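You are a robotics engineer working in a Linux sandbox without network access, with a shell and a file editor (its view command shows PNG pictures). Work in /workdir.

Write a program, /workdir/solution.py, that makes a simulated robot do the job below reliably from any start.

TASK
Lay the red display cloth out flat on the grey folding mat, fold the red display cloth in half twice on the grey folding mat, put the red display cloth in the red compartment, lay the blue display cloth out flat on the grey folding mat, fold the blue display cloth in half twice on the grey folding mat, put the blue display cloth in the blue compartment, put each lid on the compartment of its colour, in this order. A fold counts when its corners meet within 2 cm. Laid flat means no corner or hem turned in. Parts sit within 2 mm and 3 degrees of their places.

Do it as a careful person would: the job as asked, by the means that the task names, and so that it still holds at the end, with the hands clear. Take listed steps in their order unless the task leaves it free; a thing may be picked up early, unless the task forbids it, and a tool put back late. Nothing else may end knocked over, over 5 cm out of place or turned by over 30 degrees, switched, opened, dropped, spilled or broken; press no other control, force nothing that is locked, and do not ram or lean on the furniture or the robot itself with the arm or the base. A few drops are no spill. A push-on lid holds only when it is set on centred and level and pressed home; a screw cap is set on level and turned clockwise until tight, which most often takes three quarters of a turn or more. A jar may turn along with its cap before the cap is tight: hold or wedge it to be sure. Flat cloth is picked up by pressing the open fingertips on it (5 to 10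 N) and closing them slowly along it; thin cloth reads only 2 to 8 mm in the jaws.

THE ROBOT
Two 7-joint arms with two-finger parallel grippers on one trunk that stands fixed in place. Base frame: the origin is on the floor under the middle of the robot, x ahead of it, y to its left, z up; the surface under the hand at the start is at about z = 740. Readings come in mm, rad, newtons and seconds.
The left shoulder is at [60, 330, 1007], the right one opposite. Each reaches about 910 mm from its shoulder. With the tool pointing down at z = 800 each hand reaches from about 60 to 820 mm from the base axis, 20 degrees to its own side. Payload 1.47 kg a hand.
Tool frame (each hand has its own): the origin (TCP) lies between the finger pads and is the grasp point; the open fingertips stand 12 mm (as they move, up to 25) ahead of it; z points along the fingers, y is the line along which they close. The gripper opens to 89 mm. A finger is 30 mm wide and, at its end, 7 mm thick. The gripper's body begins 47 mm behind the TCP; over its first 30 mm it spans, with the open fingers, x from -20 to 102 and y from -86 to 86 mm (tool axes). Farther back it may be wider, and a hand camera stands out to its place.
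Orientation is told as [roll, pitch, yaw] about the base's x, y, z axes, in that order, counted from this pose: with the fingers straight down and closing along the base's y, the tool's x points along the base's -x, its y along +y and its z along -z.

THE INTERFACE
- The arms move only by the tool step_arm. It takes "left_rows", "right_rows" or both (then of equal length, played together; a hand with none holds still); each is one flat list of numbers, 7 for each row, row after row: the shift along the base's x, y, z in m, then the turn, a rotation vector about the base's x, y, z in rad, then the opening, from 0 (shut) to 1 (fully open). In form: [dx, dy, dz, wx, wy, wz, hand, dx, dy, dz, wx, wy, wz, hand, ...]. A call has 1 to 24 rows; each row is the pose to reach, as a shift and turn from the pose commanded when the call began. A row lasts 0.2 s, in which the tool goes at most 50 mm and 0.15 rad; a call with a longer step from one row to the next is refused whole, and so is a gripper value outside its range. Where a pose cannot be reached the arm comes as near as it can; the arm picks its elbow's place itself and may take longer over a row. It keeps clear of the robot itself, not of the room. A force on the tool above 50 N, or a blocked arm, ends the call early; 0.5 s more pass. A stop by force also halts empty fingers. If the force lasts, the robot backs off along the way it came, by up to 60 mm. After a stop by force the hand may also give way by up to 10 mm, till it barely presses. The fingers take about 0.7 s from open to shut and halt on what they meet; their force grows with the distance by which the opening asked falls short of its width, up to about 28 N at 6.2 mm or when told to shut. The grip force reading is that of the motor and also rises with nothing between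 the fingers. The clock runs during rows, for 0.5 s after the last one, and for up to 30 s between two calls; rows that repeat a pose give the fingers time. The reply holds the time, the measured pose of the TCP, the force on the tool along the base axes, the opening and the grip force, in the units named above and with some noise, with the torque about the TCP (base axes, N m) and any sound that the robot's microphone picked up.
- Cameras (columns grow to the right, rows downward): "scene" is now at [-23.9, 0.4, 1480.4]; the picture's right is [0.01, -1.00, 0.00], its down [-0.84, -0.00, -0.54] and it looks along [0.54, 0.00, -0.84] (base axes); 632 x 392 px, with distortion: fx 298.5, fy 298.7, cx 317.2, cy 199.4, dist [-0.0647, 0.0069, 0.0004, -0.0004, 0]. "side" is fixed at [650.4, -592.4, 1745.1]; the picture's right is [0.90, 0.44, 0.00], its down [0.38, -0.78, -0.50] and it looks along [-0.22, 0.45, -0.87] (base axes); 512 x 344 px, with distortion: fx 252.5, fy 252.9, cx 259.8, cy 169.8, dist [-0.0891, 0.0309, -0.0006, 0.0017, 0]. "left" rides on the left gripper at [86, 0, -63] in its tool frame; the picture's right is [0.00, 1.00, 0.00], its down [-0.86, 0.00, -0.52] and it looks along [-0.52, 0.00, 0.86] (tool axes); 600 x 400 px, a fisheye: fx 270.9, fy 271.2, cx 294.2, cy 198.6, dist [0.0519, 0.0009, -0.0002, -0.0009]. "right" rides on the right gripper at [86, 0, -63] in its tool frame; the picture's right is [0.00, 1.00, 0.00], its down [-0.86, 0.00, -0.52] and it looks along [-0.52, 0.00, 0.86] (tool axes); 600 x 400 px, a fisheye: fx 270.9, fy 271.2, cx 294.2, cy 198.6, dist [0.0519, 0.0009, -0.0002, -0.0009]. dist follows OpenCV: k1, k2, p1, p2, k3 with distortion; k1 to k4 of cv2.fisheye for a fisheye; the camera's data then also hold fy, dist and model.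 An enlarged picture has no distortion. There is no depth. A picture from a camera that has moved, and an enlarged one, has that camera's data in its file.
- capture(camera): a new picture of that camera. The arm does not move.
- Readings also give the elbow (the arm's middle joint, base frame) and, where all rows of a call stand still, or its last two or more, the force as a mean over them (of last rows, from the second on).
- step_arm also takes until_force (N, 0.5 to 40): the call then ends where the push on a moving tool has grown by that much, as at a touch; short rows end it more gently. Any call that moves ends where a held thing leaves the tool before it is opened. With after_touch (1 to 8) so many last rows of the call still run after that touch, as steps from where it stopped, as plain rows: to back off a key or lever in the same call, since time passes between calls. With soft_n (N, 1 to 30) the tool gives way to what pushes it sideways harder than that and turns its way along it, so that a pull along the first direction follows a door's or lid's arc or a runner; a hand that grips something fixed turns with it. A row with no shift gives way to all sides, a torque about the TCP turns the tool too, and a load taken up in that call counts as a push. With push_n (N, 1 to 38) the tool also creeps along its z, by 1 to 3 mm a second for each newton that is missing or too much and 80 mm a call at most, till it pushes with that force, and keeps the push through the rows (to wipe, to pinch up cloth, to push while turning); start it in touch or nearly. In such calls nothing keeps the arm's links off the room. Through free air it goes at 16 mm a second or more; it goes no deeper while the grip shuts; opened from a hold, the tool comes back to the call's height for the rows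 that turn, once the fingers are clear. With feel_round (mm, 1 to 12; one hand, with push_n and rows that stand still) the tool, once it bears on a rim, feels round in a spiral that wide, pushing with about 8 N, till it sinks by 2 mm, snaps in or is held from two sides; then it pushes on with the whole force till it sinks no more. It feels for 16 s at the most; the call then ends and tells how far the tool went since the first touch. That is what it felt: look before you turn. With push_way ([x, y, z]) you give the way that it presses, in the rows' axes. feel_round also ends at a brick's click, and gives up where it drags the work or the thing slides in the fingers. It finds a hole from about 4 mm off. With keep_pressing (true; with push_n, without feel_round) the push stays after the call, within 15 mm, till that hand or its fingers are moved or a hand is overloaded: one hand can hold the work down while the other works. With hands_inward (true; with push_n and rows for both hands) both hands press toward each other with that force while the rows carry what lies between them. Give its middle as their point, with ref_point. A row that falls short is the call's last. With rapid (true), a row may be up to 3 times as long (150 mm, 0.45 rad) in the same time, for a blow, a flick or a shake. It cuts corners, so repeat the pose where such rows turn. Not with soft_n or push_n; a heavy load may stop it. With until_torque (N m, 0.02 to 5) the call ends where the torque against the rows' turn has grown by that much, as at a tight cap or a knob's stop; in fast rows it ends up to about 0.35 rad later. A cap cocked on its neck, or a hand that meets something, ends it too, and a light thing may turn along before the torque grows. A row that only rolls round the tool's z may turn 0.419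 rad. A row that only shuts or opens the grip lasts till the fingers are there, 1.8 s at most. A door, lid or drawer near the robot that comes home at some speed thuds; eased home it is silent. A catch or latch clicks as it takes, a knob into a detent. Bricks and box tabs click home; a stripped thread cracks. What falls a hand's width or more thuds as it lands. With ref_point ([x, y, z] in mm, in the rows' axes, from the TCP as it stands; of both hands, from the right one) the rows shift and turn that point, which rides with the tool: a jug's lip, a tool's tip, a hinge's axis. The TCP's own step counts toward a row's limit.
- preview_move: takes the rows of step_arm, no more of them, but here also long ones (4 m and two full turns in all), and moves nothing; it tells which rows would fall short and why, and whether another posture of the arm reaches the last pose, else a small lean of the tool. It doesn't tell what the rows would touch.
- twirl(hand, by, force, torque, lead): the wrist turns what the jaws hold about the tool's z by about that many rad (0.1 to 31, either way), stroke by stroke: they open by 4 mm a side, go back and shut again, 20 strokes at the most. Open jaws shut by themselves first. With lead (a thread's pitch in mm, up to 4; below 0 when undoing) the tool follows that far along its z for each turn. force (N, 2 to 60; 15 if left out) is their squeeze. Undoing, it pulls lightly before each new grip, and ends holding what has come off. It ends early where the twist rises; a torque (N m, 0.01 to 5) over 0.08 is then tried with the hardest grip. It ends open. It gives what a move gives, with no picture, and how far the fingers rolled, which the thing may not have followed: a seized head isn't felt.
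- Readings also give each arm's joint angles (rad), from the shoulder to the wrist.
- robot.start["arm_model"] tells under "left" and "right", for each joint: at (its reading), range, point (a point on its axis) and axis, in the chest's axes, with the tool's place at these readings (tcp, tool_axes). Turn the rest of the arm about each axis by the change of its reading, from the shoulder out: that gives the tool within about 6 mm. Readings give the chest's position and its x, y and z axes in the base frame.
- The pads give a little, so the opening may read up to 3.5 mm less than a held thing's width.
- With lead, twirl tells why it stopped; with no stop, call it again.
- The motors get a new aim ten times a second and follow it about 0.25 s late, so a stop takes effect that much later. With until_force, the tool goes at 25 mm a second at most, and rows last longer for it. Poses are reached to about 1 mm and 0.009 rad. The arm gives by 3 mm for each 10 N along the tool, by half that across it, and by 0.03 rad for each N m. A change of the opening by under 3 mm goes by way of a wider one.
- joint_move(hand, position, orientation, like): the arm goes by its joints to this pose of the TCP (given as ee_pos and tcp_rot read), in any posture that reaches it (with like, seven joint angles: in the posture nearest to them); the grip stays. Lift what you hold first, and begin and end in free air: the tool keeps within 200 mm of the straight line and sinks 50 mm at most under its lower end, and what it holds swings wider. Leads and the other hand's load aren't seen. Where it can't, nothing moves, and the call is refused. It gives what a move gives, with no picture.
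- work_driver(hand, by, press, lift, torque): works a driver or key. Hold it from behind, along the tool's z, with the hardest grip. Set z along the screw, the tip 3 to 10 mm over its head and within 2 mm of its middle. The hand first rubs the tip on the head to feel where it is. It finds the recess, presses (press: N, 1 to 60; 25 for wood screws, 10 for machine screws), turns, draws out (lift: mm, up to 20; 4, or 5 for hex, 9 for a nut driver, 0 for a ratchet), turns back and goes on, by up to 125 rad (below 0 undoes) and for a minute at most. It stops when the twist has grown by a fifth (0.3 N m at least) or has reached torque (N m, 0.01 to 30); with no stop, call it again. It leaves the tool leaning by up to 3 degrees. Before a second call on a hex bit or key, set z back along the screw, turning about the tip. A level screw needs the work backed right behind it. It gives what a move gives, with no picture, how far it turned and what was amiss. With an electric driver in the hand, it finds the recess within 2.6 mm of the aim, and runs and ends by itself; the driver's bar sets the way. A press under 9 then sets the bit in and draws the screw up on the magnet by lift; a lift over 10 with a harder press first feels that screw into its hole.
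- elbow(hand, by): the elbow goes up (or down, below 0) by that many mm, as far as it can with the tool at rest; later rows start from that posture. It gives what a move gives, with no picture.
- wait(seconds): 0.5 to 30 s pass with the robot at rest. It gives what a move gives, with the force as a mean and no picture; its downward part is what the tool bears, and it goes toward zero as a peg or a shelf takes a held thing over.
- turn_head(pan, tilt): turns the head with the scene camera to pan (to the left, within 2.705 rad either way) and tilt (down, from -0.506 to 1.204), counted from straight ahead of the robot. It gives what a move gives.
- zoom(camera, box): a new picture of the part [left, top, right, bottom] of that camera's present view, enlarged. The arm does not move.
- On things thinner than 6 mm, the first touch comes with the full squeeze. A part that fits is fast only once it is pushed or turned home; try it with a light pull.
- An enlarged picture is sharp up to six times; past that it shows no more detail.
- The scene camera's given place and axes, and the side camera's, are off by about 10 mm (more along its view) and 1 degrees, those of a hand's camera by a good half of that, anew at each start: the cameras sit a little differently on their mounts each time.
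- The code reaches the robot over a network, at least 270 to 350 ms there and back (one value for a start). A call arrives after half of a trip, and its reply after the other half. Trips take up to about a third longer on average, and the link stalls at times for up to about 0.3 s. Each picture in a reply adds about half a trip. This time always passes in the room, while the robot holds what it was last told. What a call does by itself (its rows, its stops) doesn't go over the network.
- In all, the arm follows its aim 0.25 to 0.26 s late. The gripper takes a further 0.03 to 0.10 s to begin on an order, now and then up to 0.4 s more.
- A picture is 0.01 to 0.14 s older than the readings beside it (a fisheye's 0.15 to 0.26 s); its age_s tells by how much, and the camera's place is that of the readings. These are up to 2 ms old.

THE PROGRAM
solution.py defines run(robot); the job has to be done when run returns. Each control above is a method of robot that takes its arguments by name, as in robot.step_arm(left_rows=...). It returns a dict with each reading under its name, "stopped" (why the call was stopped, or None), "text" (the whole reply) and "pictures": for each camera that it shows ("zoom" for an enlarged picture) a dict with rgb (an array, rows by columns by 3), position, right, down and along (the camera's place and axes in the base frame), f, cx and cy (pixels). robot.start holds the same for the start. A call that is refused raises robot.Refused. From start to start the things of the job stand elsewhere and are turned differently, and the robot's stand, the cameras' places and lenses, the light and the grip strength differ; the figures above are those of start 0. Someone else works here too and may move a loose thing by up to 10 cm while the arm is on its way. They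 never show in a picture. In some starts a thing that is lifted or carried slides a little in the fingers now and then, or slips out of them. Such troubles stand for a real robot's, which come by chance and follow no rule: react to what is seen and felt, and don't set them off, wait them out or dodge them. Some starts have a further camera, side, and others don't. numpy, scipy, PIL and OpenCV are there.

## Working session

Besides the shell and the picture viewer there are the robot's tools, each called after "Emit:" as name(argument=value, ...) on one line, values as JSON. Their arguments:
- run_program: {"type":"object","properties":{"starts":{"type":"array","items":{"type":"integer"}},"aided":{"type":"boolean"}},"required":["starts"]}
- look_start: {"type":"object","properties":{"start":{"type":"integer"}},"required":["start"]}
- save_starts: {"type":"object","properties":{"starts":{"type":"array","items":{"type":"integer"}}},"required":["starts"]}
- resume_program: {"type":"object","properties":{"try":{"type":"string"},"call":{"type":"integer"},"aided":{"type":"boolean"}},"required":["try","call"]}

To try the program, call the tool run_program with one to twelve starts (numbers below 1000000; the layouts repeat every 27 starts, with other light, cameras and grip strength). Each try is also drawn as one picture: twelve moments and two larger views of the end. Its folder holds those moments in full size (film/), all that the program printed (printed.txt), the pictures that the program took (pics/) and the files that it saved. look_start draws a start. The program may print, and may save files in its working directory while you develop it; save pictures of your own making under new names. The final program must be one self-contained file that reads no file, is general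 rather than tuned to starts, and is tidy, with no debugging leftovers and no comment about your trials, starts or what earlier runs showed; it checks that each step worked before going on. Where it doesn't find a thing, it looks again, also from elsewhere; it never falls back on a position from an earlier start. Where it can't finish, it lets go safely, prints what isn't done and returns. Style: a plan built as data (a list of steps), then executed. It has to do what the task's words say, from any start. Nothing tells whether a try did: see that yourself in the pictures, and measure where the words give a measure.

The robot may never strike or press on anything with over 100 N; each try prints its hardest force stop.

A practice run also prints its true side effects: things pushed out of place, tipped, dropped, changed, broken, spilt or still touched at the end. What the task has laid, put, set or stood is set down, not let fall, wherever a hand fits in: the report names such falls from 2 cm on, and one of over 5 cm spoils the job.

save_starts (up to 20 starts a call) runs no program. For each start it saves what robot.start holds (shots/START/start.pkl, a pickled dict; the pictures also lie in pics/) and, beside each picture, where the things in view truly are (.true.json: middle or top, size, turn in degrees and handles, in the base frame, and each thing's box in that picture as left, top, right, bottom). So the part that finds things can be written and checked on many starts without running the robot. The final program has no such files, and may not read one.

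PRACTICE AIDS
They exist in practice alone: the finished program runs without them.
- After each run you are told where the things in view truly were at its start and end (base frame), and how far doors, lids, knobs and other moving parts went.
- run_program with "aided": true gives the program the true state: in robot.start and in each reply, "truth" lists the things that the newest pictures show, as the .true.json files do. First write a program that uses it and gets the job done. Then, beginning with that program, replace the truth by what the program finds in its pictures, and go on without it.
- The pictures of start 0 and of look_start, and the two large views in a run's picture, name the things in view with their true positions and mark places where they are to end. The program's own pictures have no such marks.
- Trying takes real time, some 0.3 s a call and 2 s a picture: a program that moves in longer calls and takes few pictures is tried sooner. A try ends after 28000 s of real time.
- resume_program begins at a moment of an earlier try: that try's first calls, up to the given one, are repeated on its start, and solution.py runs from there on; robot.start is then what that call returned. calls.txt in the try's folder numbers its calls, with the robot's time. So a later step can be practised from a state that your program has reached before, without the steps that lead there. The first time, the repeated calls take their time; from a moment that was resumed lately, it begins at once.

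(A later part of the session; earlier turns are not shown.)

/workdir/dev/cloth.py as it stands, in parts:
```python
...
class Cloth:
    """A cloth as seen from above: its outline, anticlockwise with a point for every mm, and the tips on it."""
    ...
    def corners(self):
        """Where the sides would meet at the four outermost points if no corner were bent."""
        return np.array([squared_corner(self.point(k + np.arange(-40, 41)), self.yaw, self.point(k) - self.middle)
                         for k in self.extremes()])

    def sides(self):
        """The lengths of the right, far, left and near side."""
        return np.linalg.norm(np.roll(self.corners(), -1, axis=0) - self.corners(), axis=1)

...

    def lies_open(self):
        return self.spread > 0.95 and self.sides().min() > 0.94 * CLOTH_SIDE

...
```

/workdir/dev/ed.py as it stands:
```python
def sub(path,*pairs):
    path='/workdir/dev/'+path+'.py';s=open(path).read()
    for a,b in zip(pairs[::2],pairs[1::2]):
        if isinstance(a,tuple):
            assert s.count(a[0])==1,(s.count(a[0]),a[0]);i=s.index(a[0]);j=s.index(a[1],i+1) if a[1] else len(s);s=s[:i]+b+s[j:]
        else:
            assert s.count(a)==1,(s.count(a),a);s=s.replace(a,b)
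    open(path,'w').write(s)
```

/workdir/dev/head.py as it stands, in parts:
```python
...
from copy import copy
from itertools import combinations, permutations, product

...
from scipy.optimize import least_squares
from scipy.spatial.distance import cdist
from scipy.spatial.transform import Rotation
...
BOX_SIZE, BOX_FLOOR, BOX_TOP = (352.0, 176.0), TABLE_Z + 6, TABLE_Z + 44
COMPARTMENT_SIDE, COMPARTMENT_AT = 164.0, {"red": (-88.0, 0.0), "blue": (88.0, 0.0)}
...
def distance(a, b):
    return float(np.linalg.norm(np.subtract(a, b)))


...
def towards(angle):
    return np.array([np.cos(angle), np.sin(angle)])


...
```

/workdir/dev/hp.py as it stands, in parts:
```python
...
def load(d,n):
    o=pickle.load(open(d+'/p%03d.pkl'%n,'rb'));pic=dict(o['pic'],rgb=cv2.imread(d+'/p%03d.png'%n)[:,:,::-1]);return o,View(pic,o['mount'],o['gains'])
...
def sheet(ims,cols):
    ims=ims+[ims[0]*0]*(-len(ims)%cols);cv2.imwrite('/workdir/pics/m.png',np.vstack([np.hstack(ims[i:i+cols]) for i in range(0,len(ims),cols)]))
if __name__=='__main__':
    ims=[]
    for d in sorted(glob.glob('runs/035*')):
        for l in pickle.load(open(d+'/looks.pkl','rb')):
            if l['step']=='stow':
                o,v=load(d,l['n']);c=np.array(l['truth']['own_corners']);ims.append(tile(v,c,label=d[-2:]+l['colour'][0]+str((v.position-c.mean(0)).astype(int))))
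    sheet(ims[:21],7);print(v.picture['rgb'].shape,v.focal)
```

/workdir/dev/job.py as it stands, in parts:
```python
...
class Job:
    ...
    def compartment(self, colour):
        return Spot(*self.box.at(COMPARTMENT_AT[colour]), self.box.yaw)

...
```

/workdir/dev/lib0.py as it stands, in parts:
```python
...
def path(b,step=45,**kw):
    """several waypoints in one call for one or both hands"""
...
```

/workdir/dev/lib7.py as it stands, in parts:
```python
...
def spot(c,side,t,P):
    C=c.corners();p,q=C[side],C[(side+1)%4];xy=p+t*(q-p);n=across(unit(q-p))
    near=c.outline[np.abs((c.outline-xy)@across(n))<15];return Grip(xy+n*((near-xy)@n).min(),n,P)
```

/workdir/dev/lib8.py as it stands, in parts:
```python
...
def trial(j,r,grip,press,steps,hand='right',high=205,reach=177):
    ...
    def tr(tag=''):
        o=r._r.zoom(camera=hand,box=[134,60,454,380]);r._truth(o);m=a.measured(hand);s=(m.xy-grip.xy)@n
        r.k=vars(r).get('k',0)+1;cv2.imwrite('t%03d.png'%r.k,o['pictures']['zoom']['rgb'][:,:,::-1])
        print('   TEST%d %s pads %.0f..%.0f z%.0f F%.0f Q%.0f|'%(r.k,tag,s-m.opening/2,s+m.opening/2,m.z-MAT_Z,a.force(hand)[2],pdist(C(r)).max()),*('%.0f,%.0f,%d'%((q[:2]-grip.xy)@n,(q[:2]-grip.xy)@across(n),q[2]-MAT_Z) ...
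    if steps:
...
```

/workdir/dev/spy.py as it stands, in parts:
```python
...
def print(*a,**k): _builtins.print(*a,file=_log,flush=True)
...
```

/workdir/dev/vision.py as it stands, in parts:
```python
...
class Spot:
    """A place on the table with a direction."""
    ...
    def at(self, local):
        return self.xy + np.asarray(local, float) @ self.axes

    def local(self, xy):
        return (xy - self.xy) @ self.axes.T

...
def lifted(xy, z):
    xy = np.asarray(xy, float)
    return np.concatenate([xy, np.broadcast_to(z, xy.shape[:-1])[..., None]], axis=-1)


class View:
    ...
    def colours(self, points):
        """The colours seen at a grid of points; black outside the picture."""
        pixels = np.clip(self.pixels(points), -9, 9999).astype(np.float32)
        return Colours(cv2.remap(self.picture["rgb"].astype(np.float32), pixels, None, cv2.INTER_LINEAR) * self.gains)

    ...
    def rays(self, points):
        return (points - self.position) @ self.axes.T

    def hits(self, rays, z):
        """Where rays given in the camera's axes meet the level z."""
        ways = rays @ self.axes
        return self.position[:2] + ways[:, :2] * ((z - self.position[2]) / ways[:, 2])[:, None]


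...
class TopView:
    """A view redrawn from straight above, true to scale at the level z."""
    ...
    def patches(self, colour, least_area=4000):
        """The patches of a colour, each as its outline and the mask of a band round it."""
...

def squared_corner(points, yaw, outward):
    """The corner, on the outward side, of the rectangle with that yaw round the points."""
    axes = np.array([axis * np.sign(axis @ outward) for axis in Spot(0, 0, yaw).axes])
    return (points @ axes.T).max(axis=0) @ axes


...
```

```bash
cd /workdir; cat > dev/f2.py <<'E'
import numpy as np,sys,re
rows=[]
for d in sys.argv[1:]:
    ws=[];var='';half=None
    for l in open(d+'/log.txt'):
        if l.startswith('   CLOTH') and '[[' in l:
            last=np.array(eval(l[l.index('[['):]))
            if len(ws)>2 and half is not None:
                c=last[order]-[0,0,742]
                rows.append((ws[0],'%s%s %s R%s w%s '%(d.split('start')[-1],l.split()[1][0],var,half,ws[:5])+'|'.join('%d,%d,%d'%tuple(c[i]-c[0]*[1,1,0]) for i in(1,2,3))));half=None
            ws=[]
        if l.startswith('Done: lay'): order=[np.argmax(last[:,:2]@v) for v in((1,1),(-1,1),(-1,-1),(1,-1))]
        if re.match('Done: fold the \w+ cloth in half\.',l): c=last[order]-[0,0,742];half=(c[2]-c[3]*[1,1,0]).tolist();ws=[]
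        if l.startswith('   VARIANT'): var=l.split()[1]
        if 'pinch<fold_over' in l or 'fold_over<quarter' in l: ws+=[float(x[1:]) for x in l.split() if x[0]=='w' and x[1].isdigit() and float(x[1:])<15]
for r in sorted(rows): print(r[1].replace(', ',','))
E
python3 dev/f2.py runs/040*; echo; python3 dev/f2.py runs/035*
```

```text
11r a70 R[8,7,11] w[3.1,3.1,3.1,3.1,3.1] 1,-2,2|-8,6,6|-5,-10,9
20b a70 R[-8,2,3] w[3.5,3.5,3.5,3.5,3.5] -3,2,2|-12,6,9|-9,3,10
7b a70 R[-2,1,8] w[3.5,3.5,3.5,3.5,3.5] 1,-3,7|-6,0,5|0,-14,9
0r a70 R[7,5,7] w[3.6,3.6,3.6,3.6,3.6] -10,-1,8|-13,4,7|-17,-5,17
26b a55 R[-3,4,14] w[3.7,3.7,3.7,3.3,3.3] 2,0,3|-1,9,2|-1,11,11
15r a55 R[1,9,5] w[3.8,3.7,3.7,3.7,3.7] 37,-10,1|34,-9,8|36,-19,15
5b a70 R[-3,-4,9] w[4.2,4.0,4.0,4.0,4.0] 10,-7,4|-9,4,3|-6,-13,5
4r a55 R[-4,1,3] w[4.3,4.3,4.3,3.9,3.9] 7,-3,11|-3,-3,9|4,-16,12
5r a55 R[0,-2,6] w[4.5,4.5,4.5,4.1,4.1] -1,-8,9|-7,4,9|-3,-12,18
19b a55 R[-11,2,5] w[4.8,3.9,3.9,3.9,3.9] -1,-3,7|-19,-1,15|-5,-11,7
26r a70 R[-10,4,5] w[4.9,4.9,4.9,4.2,4.2] -5,3,2|-29,24,1|-20,26,1
7r a55 R[-3,0,5] w[6.0,4.6,4.6,4.6,4.6] 6,-3,10|2,-1,12|6,-20,20
10r a70 R[-4,3,15] w[6.8,6.0,6.0,4.7,4.7] -4,-1,2|0,-2,3|34,-12,6
19r a70 R[-1,7,4] w[6.8,5.2,5.2,4.7,4.7] -2,5,2|-11,5,12|-6,-1,16
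20r a55 R[2,3,11] w[7.0,4.1,4.1,4.1,4.1] 5,-8,10|-6,-3,7|-3,-17,19
0b a55 R[0,6,11] w[7.9,6.8,6.4,2.5,2.5] -7,0,4|-10,3,6|-6,-18,18
4b a55 R[4,2,5] w[8.7,3.6,3.6,3.0,3.0] -1,-3,9|-1,2,12|-7,-5,10
9r a70 R[-11,1,6] w[9.5,9.0,2.6,2.6,2.6] -3,4,7|-15,7,28|27,-38,9
10r a55 R[3,3,5] w[9.9,8.0,5.0,4.4,4.4] -5,-1,12|-8,0,13|-6,-13,17
21r a55 R[-7,7,6] w[9.9,9.9,9.9,9.6,9.6] -8,2,4|-14,-14,14|0,-23,18
4b a70 R[21,-6,0] w[10.4,10.4,9.7,2.8,2.8] 42,-17,11|24,-10,16|36,-112,7

13r a48n R[-6,5,7] w[2.9,2.9,2.9,2.9,2.9] 6,5,3|-2,9,2|4,7,8
22r a48n R[-7,4,5] w[3.0,3.0,3.0,3.0,3.0] -3,-10,3|-11,16,6|-1,5,5
1r a48n R[16,16,2] w[3.1,3.1,3.1,3.1,3.1] -5,1,2|1,3,15|-2,1,20
13b a40 R[0,6,6] w[3.2,2.8,2.8,2.8,2.8] -2,0,7|-5,5,8|1,-9,7
18r a56 R[-10,2,9] w[3.3,3.3,3.3,3.3,3.3] -7,-1,3|-5,-1,8|2,-14,17
1b a40 R[-9,14,6] w[3.4,3.4,3.4,2.9,2.9] -6,5,4|-9,7,16|-15,11,18
12b a48n R[5,5,6] w[3.6,3.6,3.6,3.6,3.6] 1,0,2|-6,15,11|-6,12,15
8r a40 R[-3,7,5] w[3.6,3.6,3.6,3.2,3.2] 5,4,2|-3,17,6|8,-1,12
6r a56 R[-1,3,6] w[3.9,3.9,3.9,3.7,3.7] 1,2,2|3,15,6|11,6,13
12r a56 R[-1,7,7] w[4.3,3.3,3.3,3.3,3.3] 1,3,2|-1,11,8|3,10,9
22b a40 R[-6,6,3] w[4.3,4.3,4.3,4.3,4.3] -4,-2,4|-8,-1,18|-3,-4,19
18b a40 R[-5,4,5] w[4.4,3.9,3.9,3.9,3.9] 2,1,5|-17,14,10|36,-27,11
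2r a40 R[12,9,1] w[4.7,3.6,3.6,3.6,3.6] -7,1,3|-6,-3,12|-22,-16,24
16r a48n R[0,3,9] w[5.9,4.9,4.9,4.9,4.9] 5,-4,2|3,10,5|4,5,14
14b a56 R[7,3,14] w[6.8,4.8,4.8,4.8,4.8] -1,-4,2|14,5,-1|10,32,-1
16b a40 R[-10,3,15] w[6.8,3.4,3.4,3.4,3.4] 9,2,1|17,-1,10|19,-15,14
18b a48n R[-13,0,4] w[6.8,3.8,3.8,3.8,3.8] -3,7,1|15,25,20|28,10,9
3r a56 R[7,4,14] w[6.8,6.0,6.0,4.6,4.6] 1,-1,2|-17,4,1|-1,11,8
14r a40 R[-7,2,10] w[7.7,4.3,4.3,4.3,4.3] 5,-5,10|-11,2,10|-1,-15,18
6b a48n R[2,3,4] w[8.3,3.6,3.6,3.6,3.6] 1,0,6|-2,8,13|4,3,11
2b a56 R[1,2,18] w[8.5,4.2,4.2,4.2,4.2] 5,0,7|-3,4,6|0,-3,12
17r a40 R[-7,1,18] w[8.7,7.9,7.9,7.9,7.9] 4,-7,5|3,-3,6|-1,-11,23
3b a48n R[7,5,14] w[10.6,10.1,10.1,10.1,10.1] 2,3,2|-10,-2,6|-19,-9,12
8b a56 R[2,4,14] w[13.7,13.7,13.7,0.2] -4,-3,15|-8,-24,9|2,-82,25/workdir/dev/f2.py:13: SyntaxWarning: invalid escape sequence '\w'
  if re.match('Done: fold the \w+ cloth in half\.',l): c=last[order]-[0,0,742];half=(c[2]-c[3]*[1,1,0]).tolist();ws=[]
/workdir/dev/f2.py:13: SyntaxWarning: invalid escape sequence '\w'
  if re.match('Done: fold the \w+ cloth in half\.',l): c=last[order]-[0,0,742];half=(c[2]-c[3]*[1,1,0]).tolist();ws=[]
```

```bash
cd /workdir; cat > dev/lg.sh <<'E'
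#!/bin/bash
# lg.sh rundir lo hi
awk "/^#$2 /,/^#$(($3+1)) /" $1/log.txt | sed '$d' | sed 's/ j[-0-9.,]*//g; s/ r[0-9]* t[0-9.]*//; s/| L n[0-9]* [^|]*w8[89][^|]*//;s/| R n[0-9]* [^|]*w8[89][^|]*//; s/\([0-9][0-9]\)\.[0-9]/\1/g; s/, /,/g' | cut -c1-${W:-220}
E
chmod +x dev/lg.sh; dev/lg.sh runs/040_start21 98 107; PACK=1 python3 dev/looks.py 330 4 runs/040_start21:85-120
```

```text
#98 look_down<see_cloth  
#99 look_down<see_cloth zoom['left']
   CLOTH red spread 0.99 sides [242. 260. 244. 262.] cut [1. 5. 2. 2.] TRUE 0.95 756 [[604,155,746],[368,153,755],[366,-104,756],[598,-100,743]]
#100 stroke<smooth_corners  | L n12 [565,119,800] F[-1,0,0] w4.8 g0 | R n12 [565,-65,800] F[0,0,0] w4.4 g0
#101 stroke<smooth_corners  | L n16 [584,133,767] F[-2,0,6] w38 g1 | R n16 [579,-79,767] F[-1,0,5] w40 g0
#102 stroke<smooth_corners  | L n6 [586,138,799] F[0,0,0] w52 g0 | R n6 [582,-85,798] F[0,1,0] w51 g0
#103 stroke<smooth_corners  | L n16 [396,117,798] F[0,0,1] w5.0 g0 | R n16 [391,-69,799] F[0,0,0] w3.7 g0
#104 stroke<smooth_corners  | L n16 [380,130,766] F[0,-1,6] w39 g0 | R n16 [381,-81,767] F[-1,0,8] w38 g1
#105 stroke<smooth_corners  | L n6 [375,135,799] F[0,-1,0] w51 g0 | R n6 [375,-86,798] F[-1,2,0] w52 g0
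#106 look_down<see_cloth  
#107 look_down<see_cloth zoom['left']
   CLOTH red spread 0.42 sides [150. 255.  96. 231.] cut [16.  2. 11. 21.] TRUE 0.45 805 [[424,107,743],[381,20,766],[428,-206,794],[555,-111,743]]
```

View /workdir/pics/m.png

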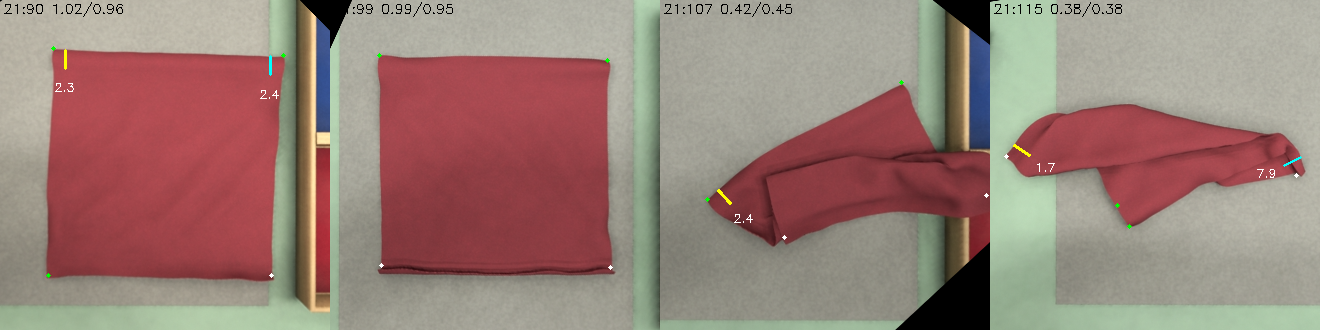

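```bash
cd /workdir; cat > dev/t8.py <<'E'
import sys;sys.path.insert(0,'dev')
from hp import *
ims=[]
for d in sorted(glob.glob('runs/040*')):
    for l in open(d+'/log.txt'):
        if l.startswith("   SNAP ('top'"):
            tag,n,col,c,top,w=eval(l[8:]);o,v=load(d,n-1);c=np.array(c);box=Spot(*o['box'])
            mid=box.at(COMPARTMENT_AT[col]);half=100;size=280;g=2*half/size;t=TopView(v,mid,half,750,g)
            im=np.clip(t.colours.rgb[:size,:size,::-1]*1.0,0,255).astype(np.uint8).copy()
            for p,q in zip(v.hits(v.rays(c),750),c): cv2.circle(im,tuple(int(x) for x in (p-mid+half)/g),1,(0,255,0) if q[2]<c[:,2].max() else (255,255,255),-1)
            im=np.ascontiguousarray(im.transpose(1,0,2)[::-1,::-1]);cv2.putText(im,d[-2:]+col[0]+str(n)+str((v.position-c.mean(0)).astype(int)),(2,12),0,.42,(0,0,0),1);ims.append(im)
sheet(ims[:18],6);print(v.picture['rgb'].shape,v.focal)
E
python3 dev/t8.py
```

```text
(600, 600, 3) [660.3 660.3]
```

View /workdir/pics/m.png

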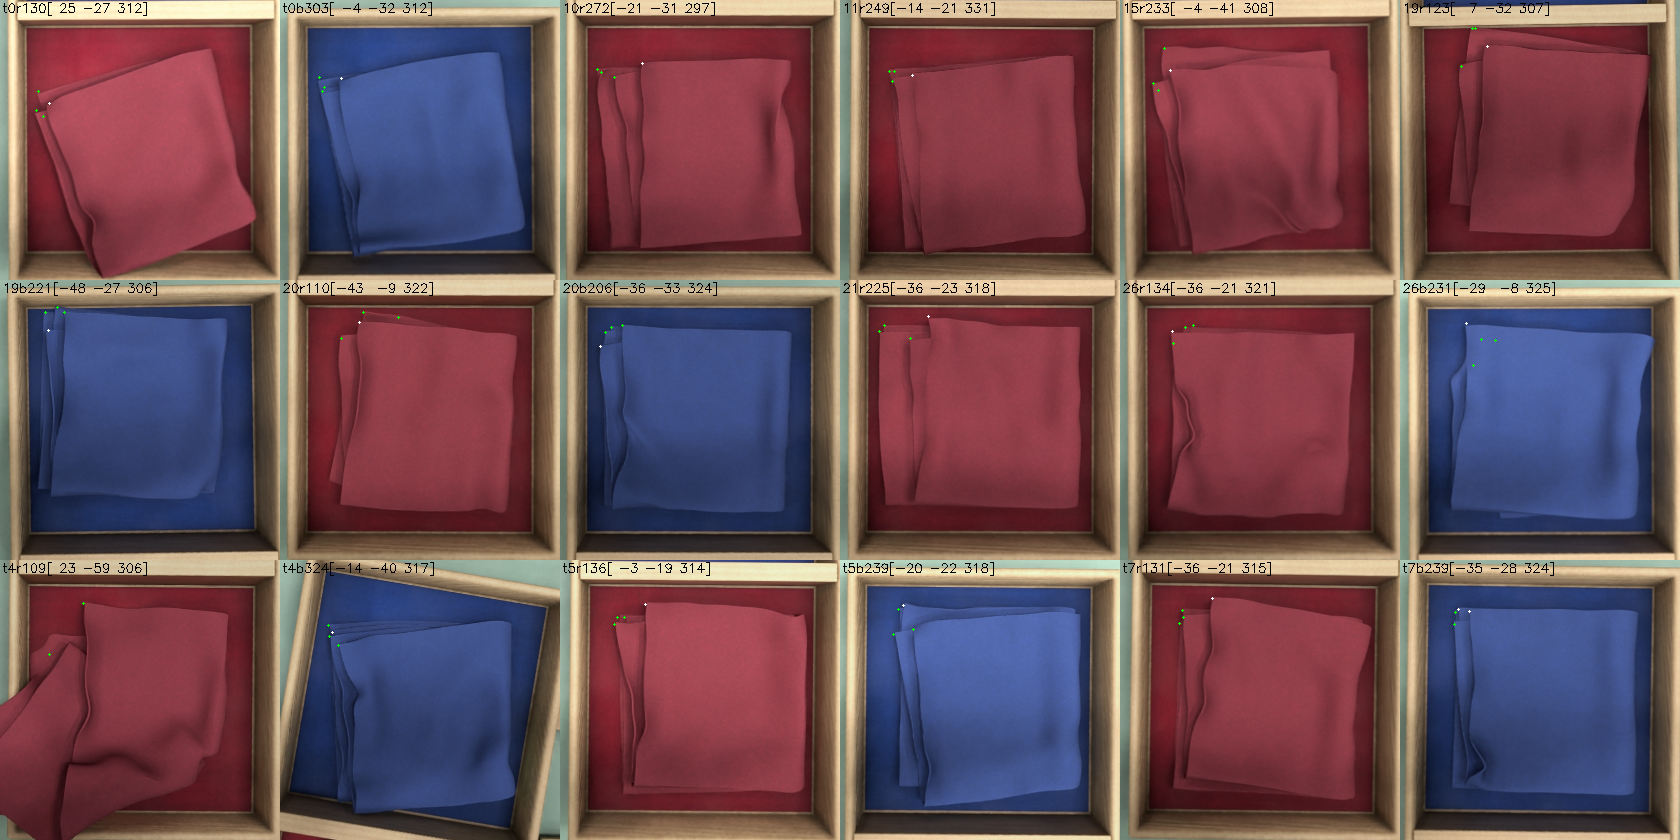

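```bash
cd /workdir; cat > dev/gap.py <<'E'
import sys;sys.path.insert(0,'dev')
from hp import *
from scipy.spatial.distance import pdist
def in_box(view,colour,spot):
    top=TopView(view,spot.xy,110,BOX_FLOOR+4,1)
    inside=top.colours.shows[colour]&(np.abs(spot.local(top.xy))<80).all(axis=-1)
    tint=cv2.GaussianBlur(top.colours.tint[colour],(0,0),.8)
    own=np.median(tint[np.linalg.norm(top.xy-spot.xy,axis=-1)<30]);lining=np.percentile(tint[inside],88)
    top.colours.shows[colour]=cv2.morphologyEx((inside&(tint<(own+lining)/2)).astype(np.uint8),cv2.MORPH_OPEN,np.ones((5,5)))
    return max((o for o,_ in top.patches(colour)),key=len),own,lining
def hem(view,corner,along,inward,z,TH=0.012):
    depth,run=np.arange(-8,52,.5),np.arange(16,48.)
    best=[]
    for slope in np.arange(-.3,.31,.03):
        xy=corner+run[:,None,None]*along+(depth+slope*(run[:,None]-32))[...,None]*inward
        shade=np.log(view.colours(lifted(xy,z)).rgb.sum(-1)+9)
        step=gaussian_filter1d(shade,1.6,axis=1,order=1)-gaussian_filter1d(shade,4,axis=1,order=1)
        best.append(step.reshape(4,8,-1).mean(1).min(0))
    best=np.array(best);r=best.max(0);s=np.arange(-.3,.31,.03)[best.argmax(0)]
    pk=[k for k in range(6,len(r)-12) if r[k]==r[k-5:k+6].max()]
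    return [(depth[k],s[k],r[k]*1000) for k in pk]
def cases(pat):
  for d in sorted(glob.glob(pat)):
    for l in pickle.load(open(d+'/looks.pkl','rb')):
        if l['step']=='stow':
            o,v=load(d,l['n']);yield d[-2:]+l['colour'][0]+'M',v,Cloth(l['outline']),np.array(l['truth']['own_corners']),743
    for l in open(d+'/log.txt'):
        if l.startswith("   SNAP ('top'"):
            tag,n,col,c,top,w=eval(l[8:]);o,v=load(d,n-1);box=Spot(*o['box']);ol,a,b=in_box(v,col,Spot(*box.at(COMPARTMENT_AT[col]),box.yaw))
            yield d[-2:]+col[0]+'B %.2f %.2f'%(a,b),v,Cloth(ol),np.array(c),750
if __name__=='__main__':
  for name,v,c,t,z in cases(sys.argv[1]):
    k=c.corners()[2];ax=-Spot(0,0,c.yaw).axes;tp=(v.hits(v.rays(t),z)-k)@ax.T
    f=lambda H:' '.join('%.0f(%.0f)'%(d-s*24,r) for d,s,r in H if r>1.5 and d>2)
    print(name,c.sides().round().astype(int),'u',np.sort(tp[:,0]).round().astype(int),f(hem(v,k,ax[1],ax[0],z)),'| v',np.sort(tp[:,1]).round().astype(int),f(hem(v,k,ax[0],ax[1],z)))
E
python3 dev/gap.py 'runs/040*'; dev/lg.sh runs/040_start4 316 322
```

```text
t0rM [132 133 140 131] u [-2  7 10 12] 12(26) 31(2) | v [0 4 4 6] 5(35) 29(2)
t0bM [131 134 130 132] u [-2  1  5  8] 5(36) | v [ 0  4  4 15] 12(16)
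t0rB 0.78 1.07 [135 140 131 126] u [-1  9 12 17] 11(29) 29(2) | v [ 8 12 13 18] -0(2) 6(87) 14(44)
t0bB 0.75 0.95 [133 144 135 126] u [-1  3  7  9] 11(5) | v [14 15 17 30] 14(38) 26(22)
10rM [129 132 132 130] u [0 2 2 5]  | v [ 1  1  1 13] -1(62) 12(61)
10rB 0.80 1.07 [129 146 132 136] u [0 2 4 8] 12(2) 16(2) | v [ 8 11 20 40] 7(89) 14(2) 18(47) 30(5) 40(41)
11rM [129 135 133 131] u [ 2  4  7 11] 4(32) | v [ 2  8 10 16] 15(7)
11rB 0.81 1.10 [130 132 132 130] u [1 1 5 8] 4(17) 15(2) | v [ 0  2  4 17] 5(17) 17(10)
15rM [131 130 142 130] u [-1  1  3 39] -0(19) | v [ 0  3  5 15] 18(50) 21(2)
15rB 0.81 1.08 [132 137 151 128] u [ 0 16 23 28] -3(23) 7(2) 14(8) | v [ 7  9 19 20] 4(20) 19(39) 41(2)
19rM [133 136 136 131] u [-1  1  4  9] 4(37) | v [ 1  3  7 11] 4(12) 9(104)
19bM [131 132 134 130] u [-1  0  2 16]  | v [ 0  3  5 11] 11(52)
19rB 0.82 1.07 [137 135 147 130] u [ 3  3 14 31] 3(65) 14(28) | v [ 1  6  8 17] 0(5) 15(49)
19bB 0.75 0.92 [128 141 134 137] u [-1  3  3 15] 19(2) | v [12 13 20 25] 10(13) 12(42) 26(43)
20rM [130 132 136 131] u [ 1  7  7 13] 5(35) | v [ 1  1  5 11] 9(59)
20bM [131 133 131 129] u [ 1  4  5 11] 4(44) | v [-1  4  4  6] 0(13) 4(44)
20rB 0.80 1.08 [130 127 143 129] u [ 4  6 11 23] 3(45) 10(39) | v [ 1 14 16 41] 10(41) 25(2)
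20bB 0.74 0.89 [133 150 145 134] u [-1  0  3 13]  | v [13 17 22 30] 6(28) 12(74) 19(4) 29(42)
21rM [133 144 134 142] u [-2  4 11 14] 3(14) 16(2) 21(2) 43(2) | v [ 1  4 20 29] 2(2) 13(3) 20(68) 31(20)
21rB 0.80 1.05 [130 145 134 142] u [-1  5 10 15] 12(2) 11(2) | v [ 2  5 24 37] 3(89) 14(4) 23(41) 41(5)
26rM [130 142 138 133] u [-1  3  9 24] 8(7) | v [-1  1 24 27] 3(12)
26bM [132 134 135 131] u [0 5 7 7]  | v [ 0  3 10 11] 5(16)
26rB 0.81 1.08 [130 131 133 130] u [-2 -1  3 11] 4(13) | v [ 0  1  9 15] -1(25)
26bB 0.74 0.89 [145 145 146 137] u [-2 10 11 28]  | v [14 16 23 33] 12(15)
t4rM [131 137 131 131] u [ 0  4 12 14] 4(8) | v [-2  0  0 17] -0(110) 16(5) 21(69)
t4bM [130 132 129 131] u [1 2 2 8]  | v [-2  0  3  5] 0(32) 4(22) 19(2)
t4rB 0.81 1.07 [137 143 125 138] u [-23  14  89 106] 8(2) | v [-67 -47  14  38] 29(4) 40(41) 45(2)
t4bB 0.75 0.94 [136 143 135 130] u [ 4  9 12 18] 8(20) 12(30) 21(25) 41(2) | v [11 12 14 19] 8(2) 11(27) 17(20)
t5rM [134 136 136 130] u [ 2  7  7 13]  | v [-1  5 12 16] -3(23) 17(82)
t5bM [133 137 139 130] u [ 0  8 15 19] 2(12) 15(3) | v [-2  6  9 14] 7(5) 13(45)
t5rB 0.80 1.06 [132 135 136 130] u [ 0 10 10 15]  | v [-2  1  5 20] 14(4) 22(58) 35(2)
t5bB 0.73 0.88 [144 140 130 132] u [ 0  3 18 21] 1(52) 15(15) | v [-2  2  6 13] 13(20)
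t7rM [133 136 138 131] u [ 1 11 15 18]  | v [ 0  1  1 17] 10(5) 19(38) 24(2)
t7bM [132 131 131 130] u [ 1  2  3 10]  | v [ 0  1  3 12] 10(76)
t7rB 0.81 1.06 [132 136 139 129] u [ 1 11 15 20]  | v [-1  1  2 21] 1(52) 14(3) 22(18)
t7bB 0.73 0.90 [142 145 142 142] u [ 0  2  2 11]  | v [ 3  4  7 15] 4(76) 15(41)
#316 carry_packet<stow  | R n12 [585,-108,811] F[0,0,0] w3.7 g28
#317 box_stands<carry_packet zoom['scene']
   BOXFIT [-3.03 -1.98  0.  ] 0.8
#318 carry_packet<stow  | R n13 [556,-291,780] F[0,-1,1] w3.7 g28
#319 release<carry_packet  | R n6 [555,-294,820] F[1,-1,1] w25 g0
#320 look_down<see_box  
#321 look_down<see_box zoom['right']
   BOXFIT [ 0.35 -1.03 -0.  ] 0.84
   BOX err [ 0.5 -1.8] -0.5
#322 look_down  
```

```bash
cd /workdir; cat > dev/t9.py <<'E'
import sys;sys.path.insert(0,'dev')
from gap import *
ims=[]
for d in sorted(glob.glob('runs/040*')):
    for l in open(d+'/log.txt'):
        if l.startswith("   SNAP ('top'"):
            tag,n,col,c,top,w=eval(l[8:]);o,v=load(d,n-1);c=np.array(c);box=Spot(*o['box'])
            mid=box.at(COMPARTMENT_AT[col]);half=90;size=180;g=2*half/size;t=TopView(v,mid,half,750,g)
            r,gg,b=np.moveaxis(np.log(cv2.GaussianBlur(t.colours.rgb,(0,0),1)+.5),-1,0)
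            a=(r-gg) if col=='red' else (b-r)
            a=a-np.median(a[60:120,60:120])
            im=cv2.cvtColor(np.clip(190-a*400,0,255).astype(np.uint8),cv2.COLOR_GRAY2BGR)
            for p,q in zip(v.hits(v.rays(c),750),c): cv2.circle(im,tuple(int(x) for x in (p-mid+half)/g),1,(0,0,255),-1)
            im=np.ascontiguousarray(im.transpose(1,0,2)[::-1,::-1]);ims.append(im)
sheet(ims[:18],9)
E
python3 dev/t9.py
```

```text
(no output)
```

View /workdir/pics/m.png

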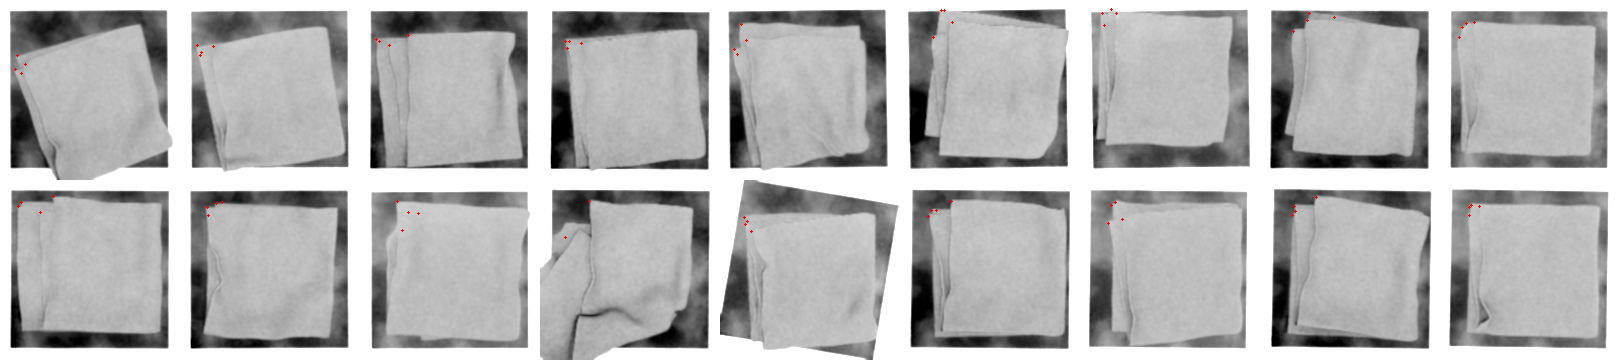

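```bash
cd /workdir/dev; cp job.py job_040.py; cp cloth.py cloth_040.py; python3 - <<'E'
from ed import sub
sub('vision','''def squared_corner(''','''def find_packet(view, colour, compartment):
    """The outline of a cloth in its compartment, told from the lining by being paler; None unless it lies wholly inside."""
    rim = TopView(view, compartment.xy, 160, BOX_TOP, 1)
    out = np.abs(compartment.local(rim.xy)).max(axis=-1) - COMPARTMENT_SIDE / 2
    top = TopView(view, compartment.xy, 120, BOX_FLOOR + 4, 1)
    rgb = cv2.GaussianBlur(top.colours.rgb, (0, 0), 1) + 0.5
    depth = np.log(rgb.max(axis=-1) / rgb.min(axis=-1))
    depth -= np.median(depth[np.linalg.norm(top.xy - compartment.xy, axis=-1) < 30])
    pale = top.colours.shows[colour] & (np.abs(depth) < 0.085)
    top.colours.shows[colour] = cv2.morphologyEx(pale.astype(np.uint8), cv2.MORPH_OPEN, np.ones((4, 4)))
    if rim.colours.shows[colour][np.abs(out - 3) < 2].sum() > 40:
        return None
    return max((outline for outline, _ in top.patches(colour)), key=len, default=None)


def innermost_hem(view, corner, along, inward, z):
    """How far in from a corner of the outline the innermost layer ends. Its hem is a straight step from shade to light."""
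    depths, runs, slopes = np.arange(-4, 46, 0.5), np.arange(16.0, 48.0), np.arange(-0.3, 0.31, 0.03)
    insets = depths + slopes[:, None, None] * (runs[:, None] - runs.mean())
    points = lifted(corner + runs[:, None, None] * along + insets[..., None] * inward, z)
    light = np.log(view.colours(points.reshape(-1, len(depths), 3)).rgb.sum(axis=-1) + 9)
    steps = gaussian_filter1d(light, 1.6, order=1) - gaussian_filter1d(light, 4, order=1)
    steps = steps.reshape(len(slopes), 4, -1, len(depths)).mean(axis=2).min(axis=1)
    peaks = find_peaks(steps.max(axis=0), height=0.006, distance=6)[0]
    return max((depths[k] - 20 * slopes[steps[:, k].argmax()] for k in peaks), default=0.0)


def squared_corner(''')
sub('head','from scipy.spatial.distance import cdist','from scipy.signal import find_peaks\nfrom scipy.spatial.distance import cdist, pdist','combinations, ','')
sub('cloth','''    def lies_open(self):''','''    def gap(self, view, corner, z):
        """How far apart the corners of the layers are seen to lie at one of the four corners."""
        point = self.corners()[corner]
        axes = np.array([axis * np.sign(axis @ (self.middle - point)) for axis in Spot(0, 0, self.yaw).axes])
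        close = self.outline[np.linalg.norm(self.outline - point, axis=1) < 60]
        outermost = [close[np.argmin(close @ axes.T @ towards(angle))] for angle in (0.4, np.pi / 2 - 0.4)]
        insets = [max(0.0, innermost_hem(view, point, along, inward, z)) for inward, along in permutations(axes)]
        return pdist([*outermost, point + insets @ axes]).max()

    def lies_open(self):''')
E
cd ..; cat > dev/gap.py <<'E'
import sys;sys.path.insert(0,'dev')
from hp import *
def cases(pat):
  for d in sorted(glob.glob(pat)):
    for l in pickle.load(open(d+'/looks.pkl','rb')):
        c=Cloth(l['outline'])
        if l['step']=='fold' and c.spread<.6:
            o,v=load(d,l['n']);yield d[-2:]+l['colour'][0]+'MH'[c.spread>.4],v,c,np.array(l['truth']['own_corners']),743
    for l in open(d+'/log.txt'):
        if l.startswith("   SNAP ('top'"):
            tag,n,col,c,top,w=eval(l[8:]);o,v=load(d,n-1);box=Spot(*o['box']);ol=find_packet(v,col,Spot(*box.at(COMPARTMENT_AT[col]),box.yaw))
            if ol is None: print(d,col,None);continue
            yield d[-2:]+col[0]+'B',v,Cloth(ol),np.array(c),750
R=[]
for name,v,c,t,z in cases(sys.argv[1]):
    if name[-1]=='H':
        t=t[np.argsort(t[:,1])];g=[c.gap(v,k,z) for k in(1,2)];s='%.0f:%.0f/%.0f %.0f:%.0f/%.0f'%(g[0],distance(*t[:2,:2]),distance(*t[:2]),g[1],distance(*t[2:,:2]),distance(*t[2:]));g=max(g)
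    else: g=c.gap(v,2,z);s='%.0f:%.0f/%.0f'%(g,pdist(t[:,:2]).max(),pdist(t).max())
    R.append((name[-1],g,name+' '+s+' '+','.join('%d'%x for x in c.sides())))
for k in'HMB': print('   '.join(r[2] for r in sorted(R) if r[0]==k),'\n')
E
python3 dev/gap.py 'runs/040*'
```

```text
runs/040_start4 red None
t5rH 2:2/5 2:9/11 127,260,128,260   t4rH 2:4/5 2:6/13 128,260,126,262   26bH 3:5/12 4:3/12 128,259,127,262   10rH 4:5/15 3:5/6 127,256,127,261   t4bH 4:4/5 3:10/16 130,257,127,261   t7bH 2:2/4 4:4/7 129,260,130,261   t4bH 3:22/22 4:37/39 135,255,141,261   t0bH 5:6/12 4:7/7 128,259,128,262   26rH 5:9/11 5:4/5 128,252,128,256   10rH 5:4/6 3:5/16 131,258,129,262   20bH 6:8/8 3:3/4 128,256,128,262   t7rH 6:3/5 2:7/12 127,260,126,263   15rH 3:9/9 7:40/40 126,253,139,248   19rH 3:7/8 7:5/5 128,260,125,261   20rH 3:4/11 8:8/15 128,260,127,260   15rH 3:6/13 8:39/40 123,248,139,245   t9rH 8:11/12 2:4/4 128,260,128,264   21rH 6:10/10 9:6/6 128,260,128,259   26rH 10:11/11 5:4/4 128,257,127,260   t0rH 11:9/10 6:12/14 126,258,128,263   19bH 11:11/11 3:4/7 128,256,127,264   11rH 12:11/11 3:3/3 130,259,129,262   t5bH 4:5/5 13:11/12 127,263,126,259 

26bM 3:11/15 132,131,129,133   t4bM 4:9/9 129,132,129,130   19bM 7:19/24 131,134,134,132   10rM 9:14/21 130,131,131,130   t7bM 10:15/16 131,131,129,129   19rM 11:12/16 131,134,135,129   20rM 11:17/25 130,131,134,131   15rM 12:41/42 132,129,143,129   t4rM 12:16/20 132,132,130,132   11rM 13:16/17 129,134,132,130   20bM 14:13/16 131,131,132,129   t5rM 15:16/20 131,135,129,129   t0rM 15:18/24 132,133,140,131   t0bM 17:21/25 132,134,128,132   t4bM 18:118/118 144,165,147,143   t7rM 19:21/28 129,135,132,132   t5bM 22:22/22 133,133,138,131   21rM 27:26/30 132,139,131,138   26rM 35:38/38 131,140,140,132   10rM 37:40/40 144,121,157,134   t9rM 65:62/64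 146,119,166,135 

26rB 2:19/19 128,129,132,127   t7bB 11:14/15 140,139,130,131   19rB 15:28/29 136,134,145,130   t0rB 15:17/22 132,132,139,118   15rB 16:30/30 128,131,147,112   11rB 16:17/19 128,129,131,123   19bB 18:18/19 129,137,132,135   t4bB 19:16/17 130,141,136,126   t5bB 19:22/22 139,138,130,131   t0bB 21:17/23 132,136,132,120   t7rB 24:28/34 129,133,130,126   21rB 26:36/37 129,142,132,142   20rB 26:44/44 129,125,138,126   t5rB 28:26/27 131,135,135,127   10rB 31:33/37 128,138,128,135   20bB 36:21/21 132,147,143,132   26bB 50:29/30 142,143,144,135 
```

```bash
cd /workdir; cat > dev/t9.py <<'E'
import sys;sys.path.insert(0,'dev')
from hp import *
A=[[],[],[]]
for d in sorted(glob.glob('runs/040*')):
    for l in open(d+'/log.txt'):
        if l.startswith("   SNAP ('top'"):
            tag,n,col,c,top,w=eval(l[8:]);o,v=load(d,n-1);c=np.array(c);box=Spot(*o['box'])
            if col=='red' and d[-2:] not in('19','15'): continue
            mid=box.at(COMPARTMENT_AT[col]);half=90;size=180;g=2*half/size;t=TopView(v,mid,half,750,g)
            r,gg,b=np.moveaxis(np.log(cv2.GaussianBlur(t.colours.rgb,(0,0),1)+.5),-1,0)
            if col=='red': r,b=b,r
            for ims,a in zip(A,((b-gg)*2,(gg-r)*2,-gg*.5)):
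              a=a-np.median(a[60:120,60:120])
              im=cv2.cvtColor(np.clip(190-a*400,0,255).astype(np.uint8),cv2.COLOR_GRAY2BGR)
              im=np.ascontiguousarray(im.transpose(1,0,2)[::-1,::-1]);ims.append(im)
sheet(sum(A,[]),9)
E
python3 dev/t9.py
```

```text
(no output)
```

View /workdir/pics/m.png

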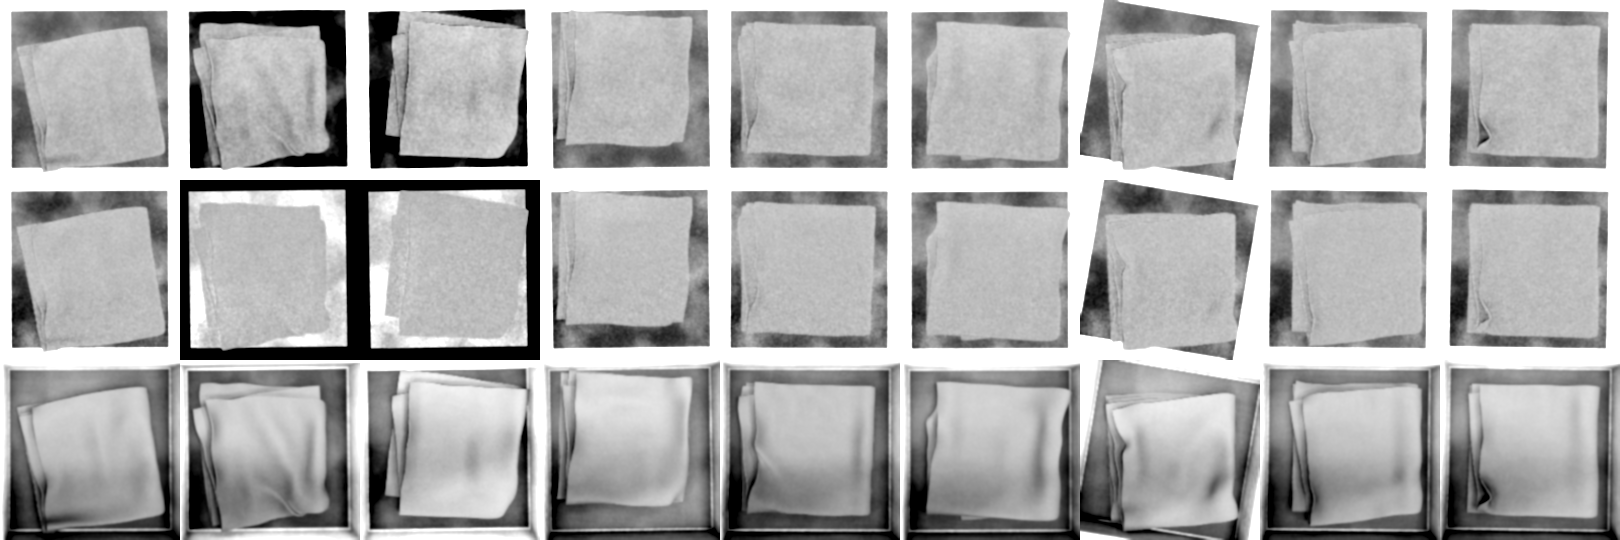

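```bash
cd /workdir; cat > dev/t9.py <<'E'
import sys;sys.path.insert(0,'dev')
from hp import *
C=[]
for d in sorted(glob.glob('runs/040*')):
    for l in open(d+'/log.txt'):
        if l.startswith("   SNAP ('top'"):
            tag,n,col,c,top,w=eval(l[8:]);o,v=load(d,n-1);c=np.array(c);box=Spot(*o['box'])
            if pdist(c).max()<60: C.append((v,col,box.at(COMPARTMENT_AT[col]),c))
C.sort(key=lambda x:x[1])
def f(view,colour,xy,k,th,op):
    top = TopView(view, xy, 120, BOX_FLOOR + 4, 1)
    rgb = np.log(cv2.GaussianBlur(top.colours.rgb, (0, 0), 1) + 0.5)
    depth = rgb.max(axis=-1) - k*rgb.min(axis=-1)
    depth -= np.median(depth[np.linalg.norm(top.xy - xy, axis=-1) < 30])
    pale = top.colours.shows[colour] & (depth<th)&(depth>-.13)
    top.colours.shows[colour] = cv2.morphologyEx(pale.astype(np.uint8), cv2.MORPH_OPEN, np.ones((op, op)))
    return max((outline for outline, _ in top.patches(colour)), key=len, default=None)
for k,th,op in[(1,.055,5),(1,.07,5),(1.05,.08,5),(1.05,.095,5),(1.1,.11,5),(1.1,.125,5),(1.15,.15,5),(1.1,.11,3)]:
    e=[]
    for v,col,xy,t in C:
        c=Cloth(f(v,col,xy,k,th,op));e.append(((v.hits(v.rays(t),750)-c.corners()[2])@-Spot(0,0,c.yaw).axes.T).min(0))
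    print(k,th,op,' '.join('%.0f,%.0f'%tuple(x) for x in e))
E
python3 dev/t9.py
```

```text
1 0.055 5 -2,1 -2,4 -0,7 -1,8 1,-0 -1,-2 1,-0 -2,0 -3,0 -0,-3 -1,0 1,0 -6,0 -1,-1 -3,-1 -0,-2 1,-4
1 0.07 5 -2,2 -2,6 -1,9 -2,11 1,7 0,-2 1,0 -2,0 -1,0 -0,-2 -0,1 1,0 -1,0 -1,-1 -3,-1 -0,-2 1,-3
1.05 0.08 5 -2,1 -2,5 -0,1 -0,8 1,0 0,-2 1,0 -2,0 -2,0 -0,-2 -1,2 1,0 -2,0 -1,-1 -3,-1 -0,-2 1,-3
1.05 0.095 5 -2,3 -2,7 -0,7 -0,9 2,11 0,-1 1,0 -2,0 -1,0 1,-2 -1,2 2,0 -2,0 -1,-1 -2,-1 1,-2 1,-3
1.1 0.11 5 -2,2 -2,7 -0,6 -0,9 2,11 0,-1 1,0 -1,0 -1,0 1,-2 -1,2 2,1 -1,0 -1,-1 -2,-1 1,-2 1,-3
1.1 0.125 5 -2,5 -2,9 -0,7 -0,10 2,12 0,-0 2,3 -1,0 -0,0 1,-2 -0,2 2,1 -0,0 -1,-1 -2,-1 1,-2 1,-3
1.15 0.15 5 -1,5 -2,11 -0,7 -0,10 3,13 -5,20 2,17 -1,0 -0,0 1,-2 -0,1 2,1 -0,0 -1,-1 -2,-1 1,-2 1,-3
1.1 0.11 3 -2,2 -2,7 -0,7 -0,9 2,11 0,-1 1,0 -1,0 -1,0 1,-2 -0,1 2,1 -1,0 -1,-1 -2,-1 1,-2 1,-3
```

```bash
cd /workdir; sed -i 's/^for k,th,op in.*/for k,th,op in[(1.05,.06,5),(1.05,.07,5),(1.1,.07,5),(1.1,.08,5),(1.1,.09,5),(1.15,.1,5),(1.15,.115,5),(1.25,.15,5)]:/' dev/t9.py; python3 dev/t9.py
```

```text
1.05 0.06 5 -2,1 -2,1 -0,1 -1,8 0,-1 -1,-2 1,-0 -8,0 -1,-31 -0,-3 -1,-1 1,0 -2,-12 -3,-1 -3,-1 -0,-2 2,-21
1.05 0.07 5 -2,1 -2,4 -0,1 -1,9 1,-0 -1,-2 1,0 -2,0 -3,0 -0,-2 -1,2 1,0 -5,0 -1,-1 -3,-1 -0,-2 1,-4
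1.1 0.07 5 -2,1 -1,1 -0,-0 -1,8 1,-1 -1,-2 1,-1 -2,-7 -0,-32 -0,-3 -1,-1 2,0 -2,-12 -8,-1 -3,-1 -11,-2 2,-21
1.1 0.08 5 -2,1 -2,3 -0,-0 -1,8 1,-1 -1,-2 1,0 -2,0 -0,-31 -0,-3 -1,1 1,0 -6,0 -2,-1 -3,-1 -0,-2 2,-21
1.1 0.09 5 -2,1 -2,5 -0,1 -0,8 1,-0 0,-2 1,0 -2,0 -3,0 -0,-2 -1,2 2,0 -5,0 -1,-1 -3,-1 -0,-2 1,-3
1.15 0.1 5 -2,1 -2,3 -0,-0 -0,8 1,-1 -1,-2 1,0 -2,0 -0,-31 -0,-2 -1,2 2,0 -6,0 -2,-1 -3,-1 0,-2 1,-3
1.15 0.115 5 -2,1 -2,6 -0,1 -0,9 1,10 0,-2 1,0 -1,0 -3,0 -0,-2 -1,2 2,0 -2,0 -1,-1 -2,-1 1,-2 1,-3
1.25 0.15 5 -1,1 -2,6 0,-0 -0,8 2,13 0,-2 1,0 -1,0 -3,0 1,-2 -0,1 2,0 -1,0 -1,-1 -2,-1 1,-2 1,-3
```

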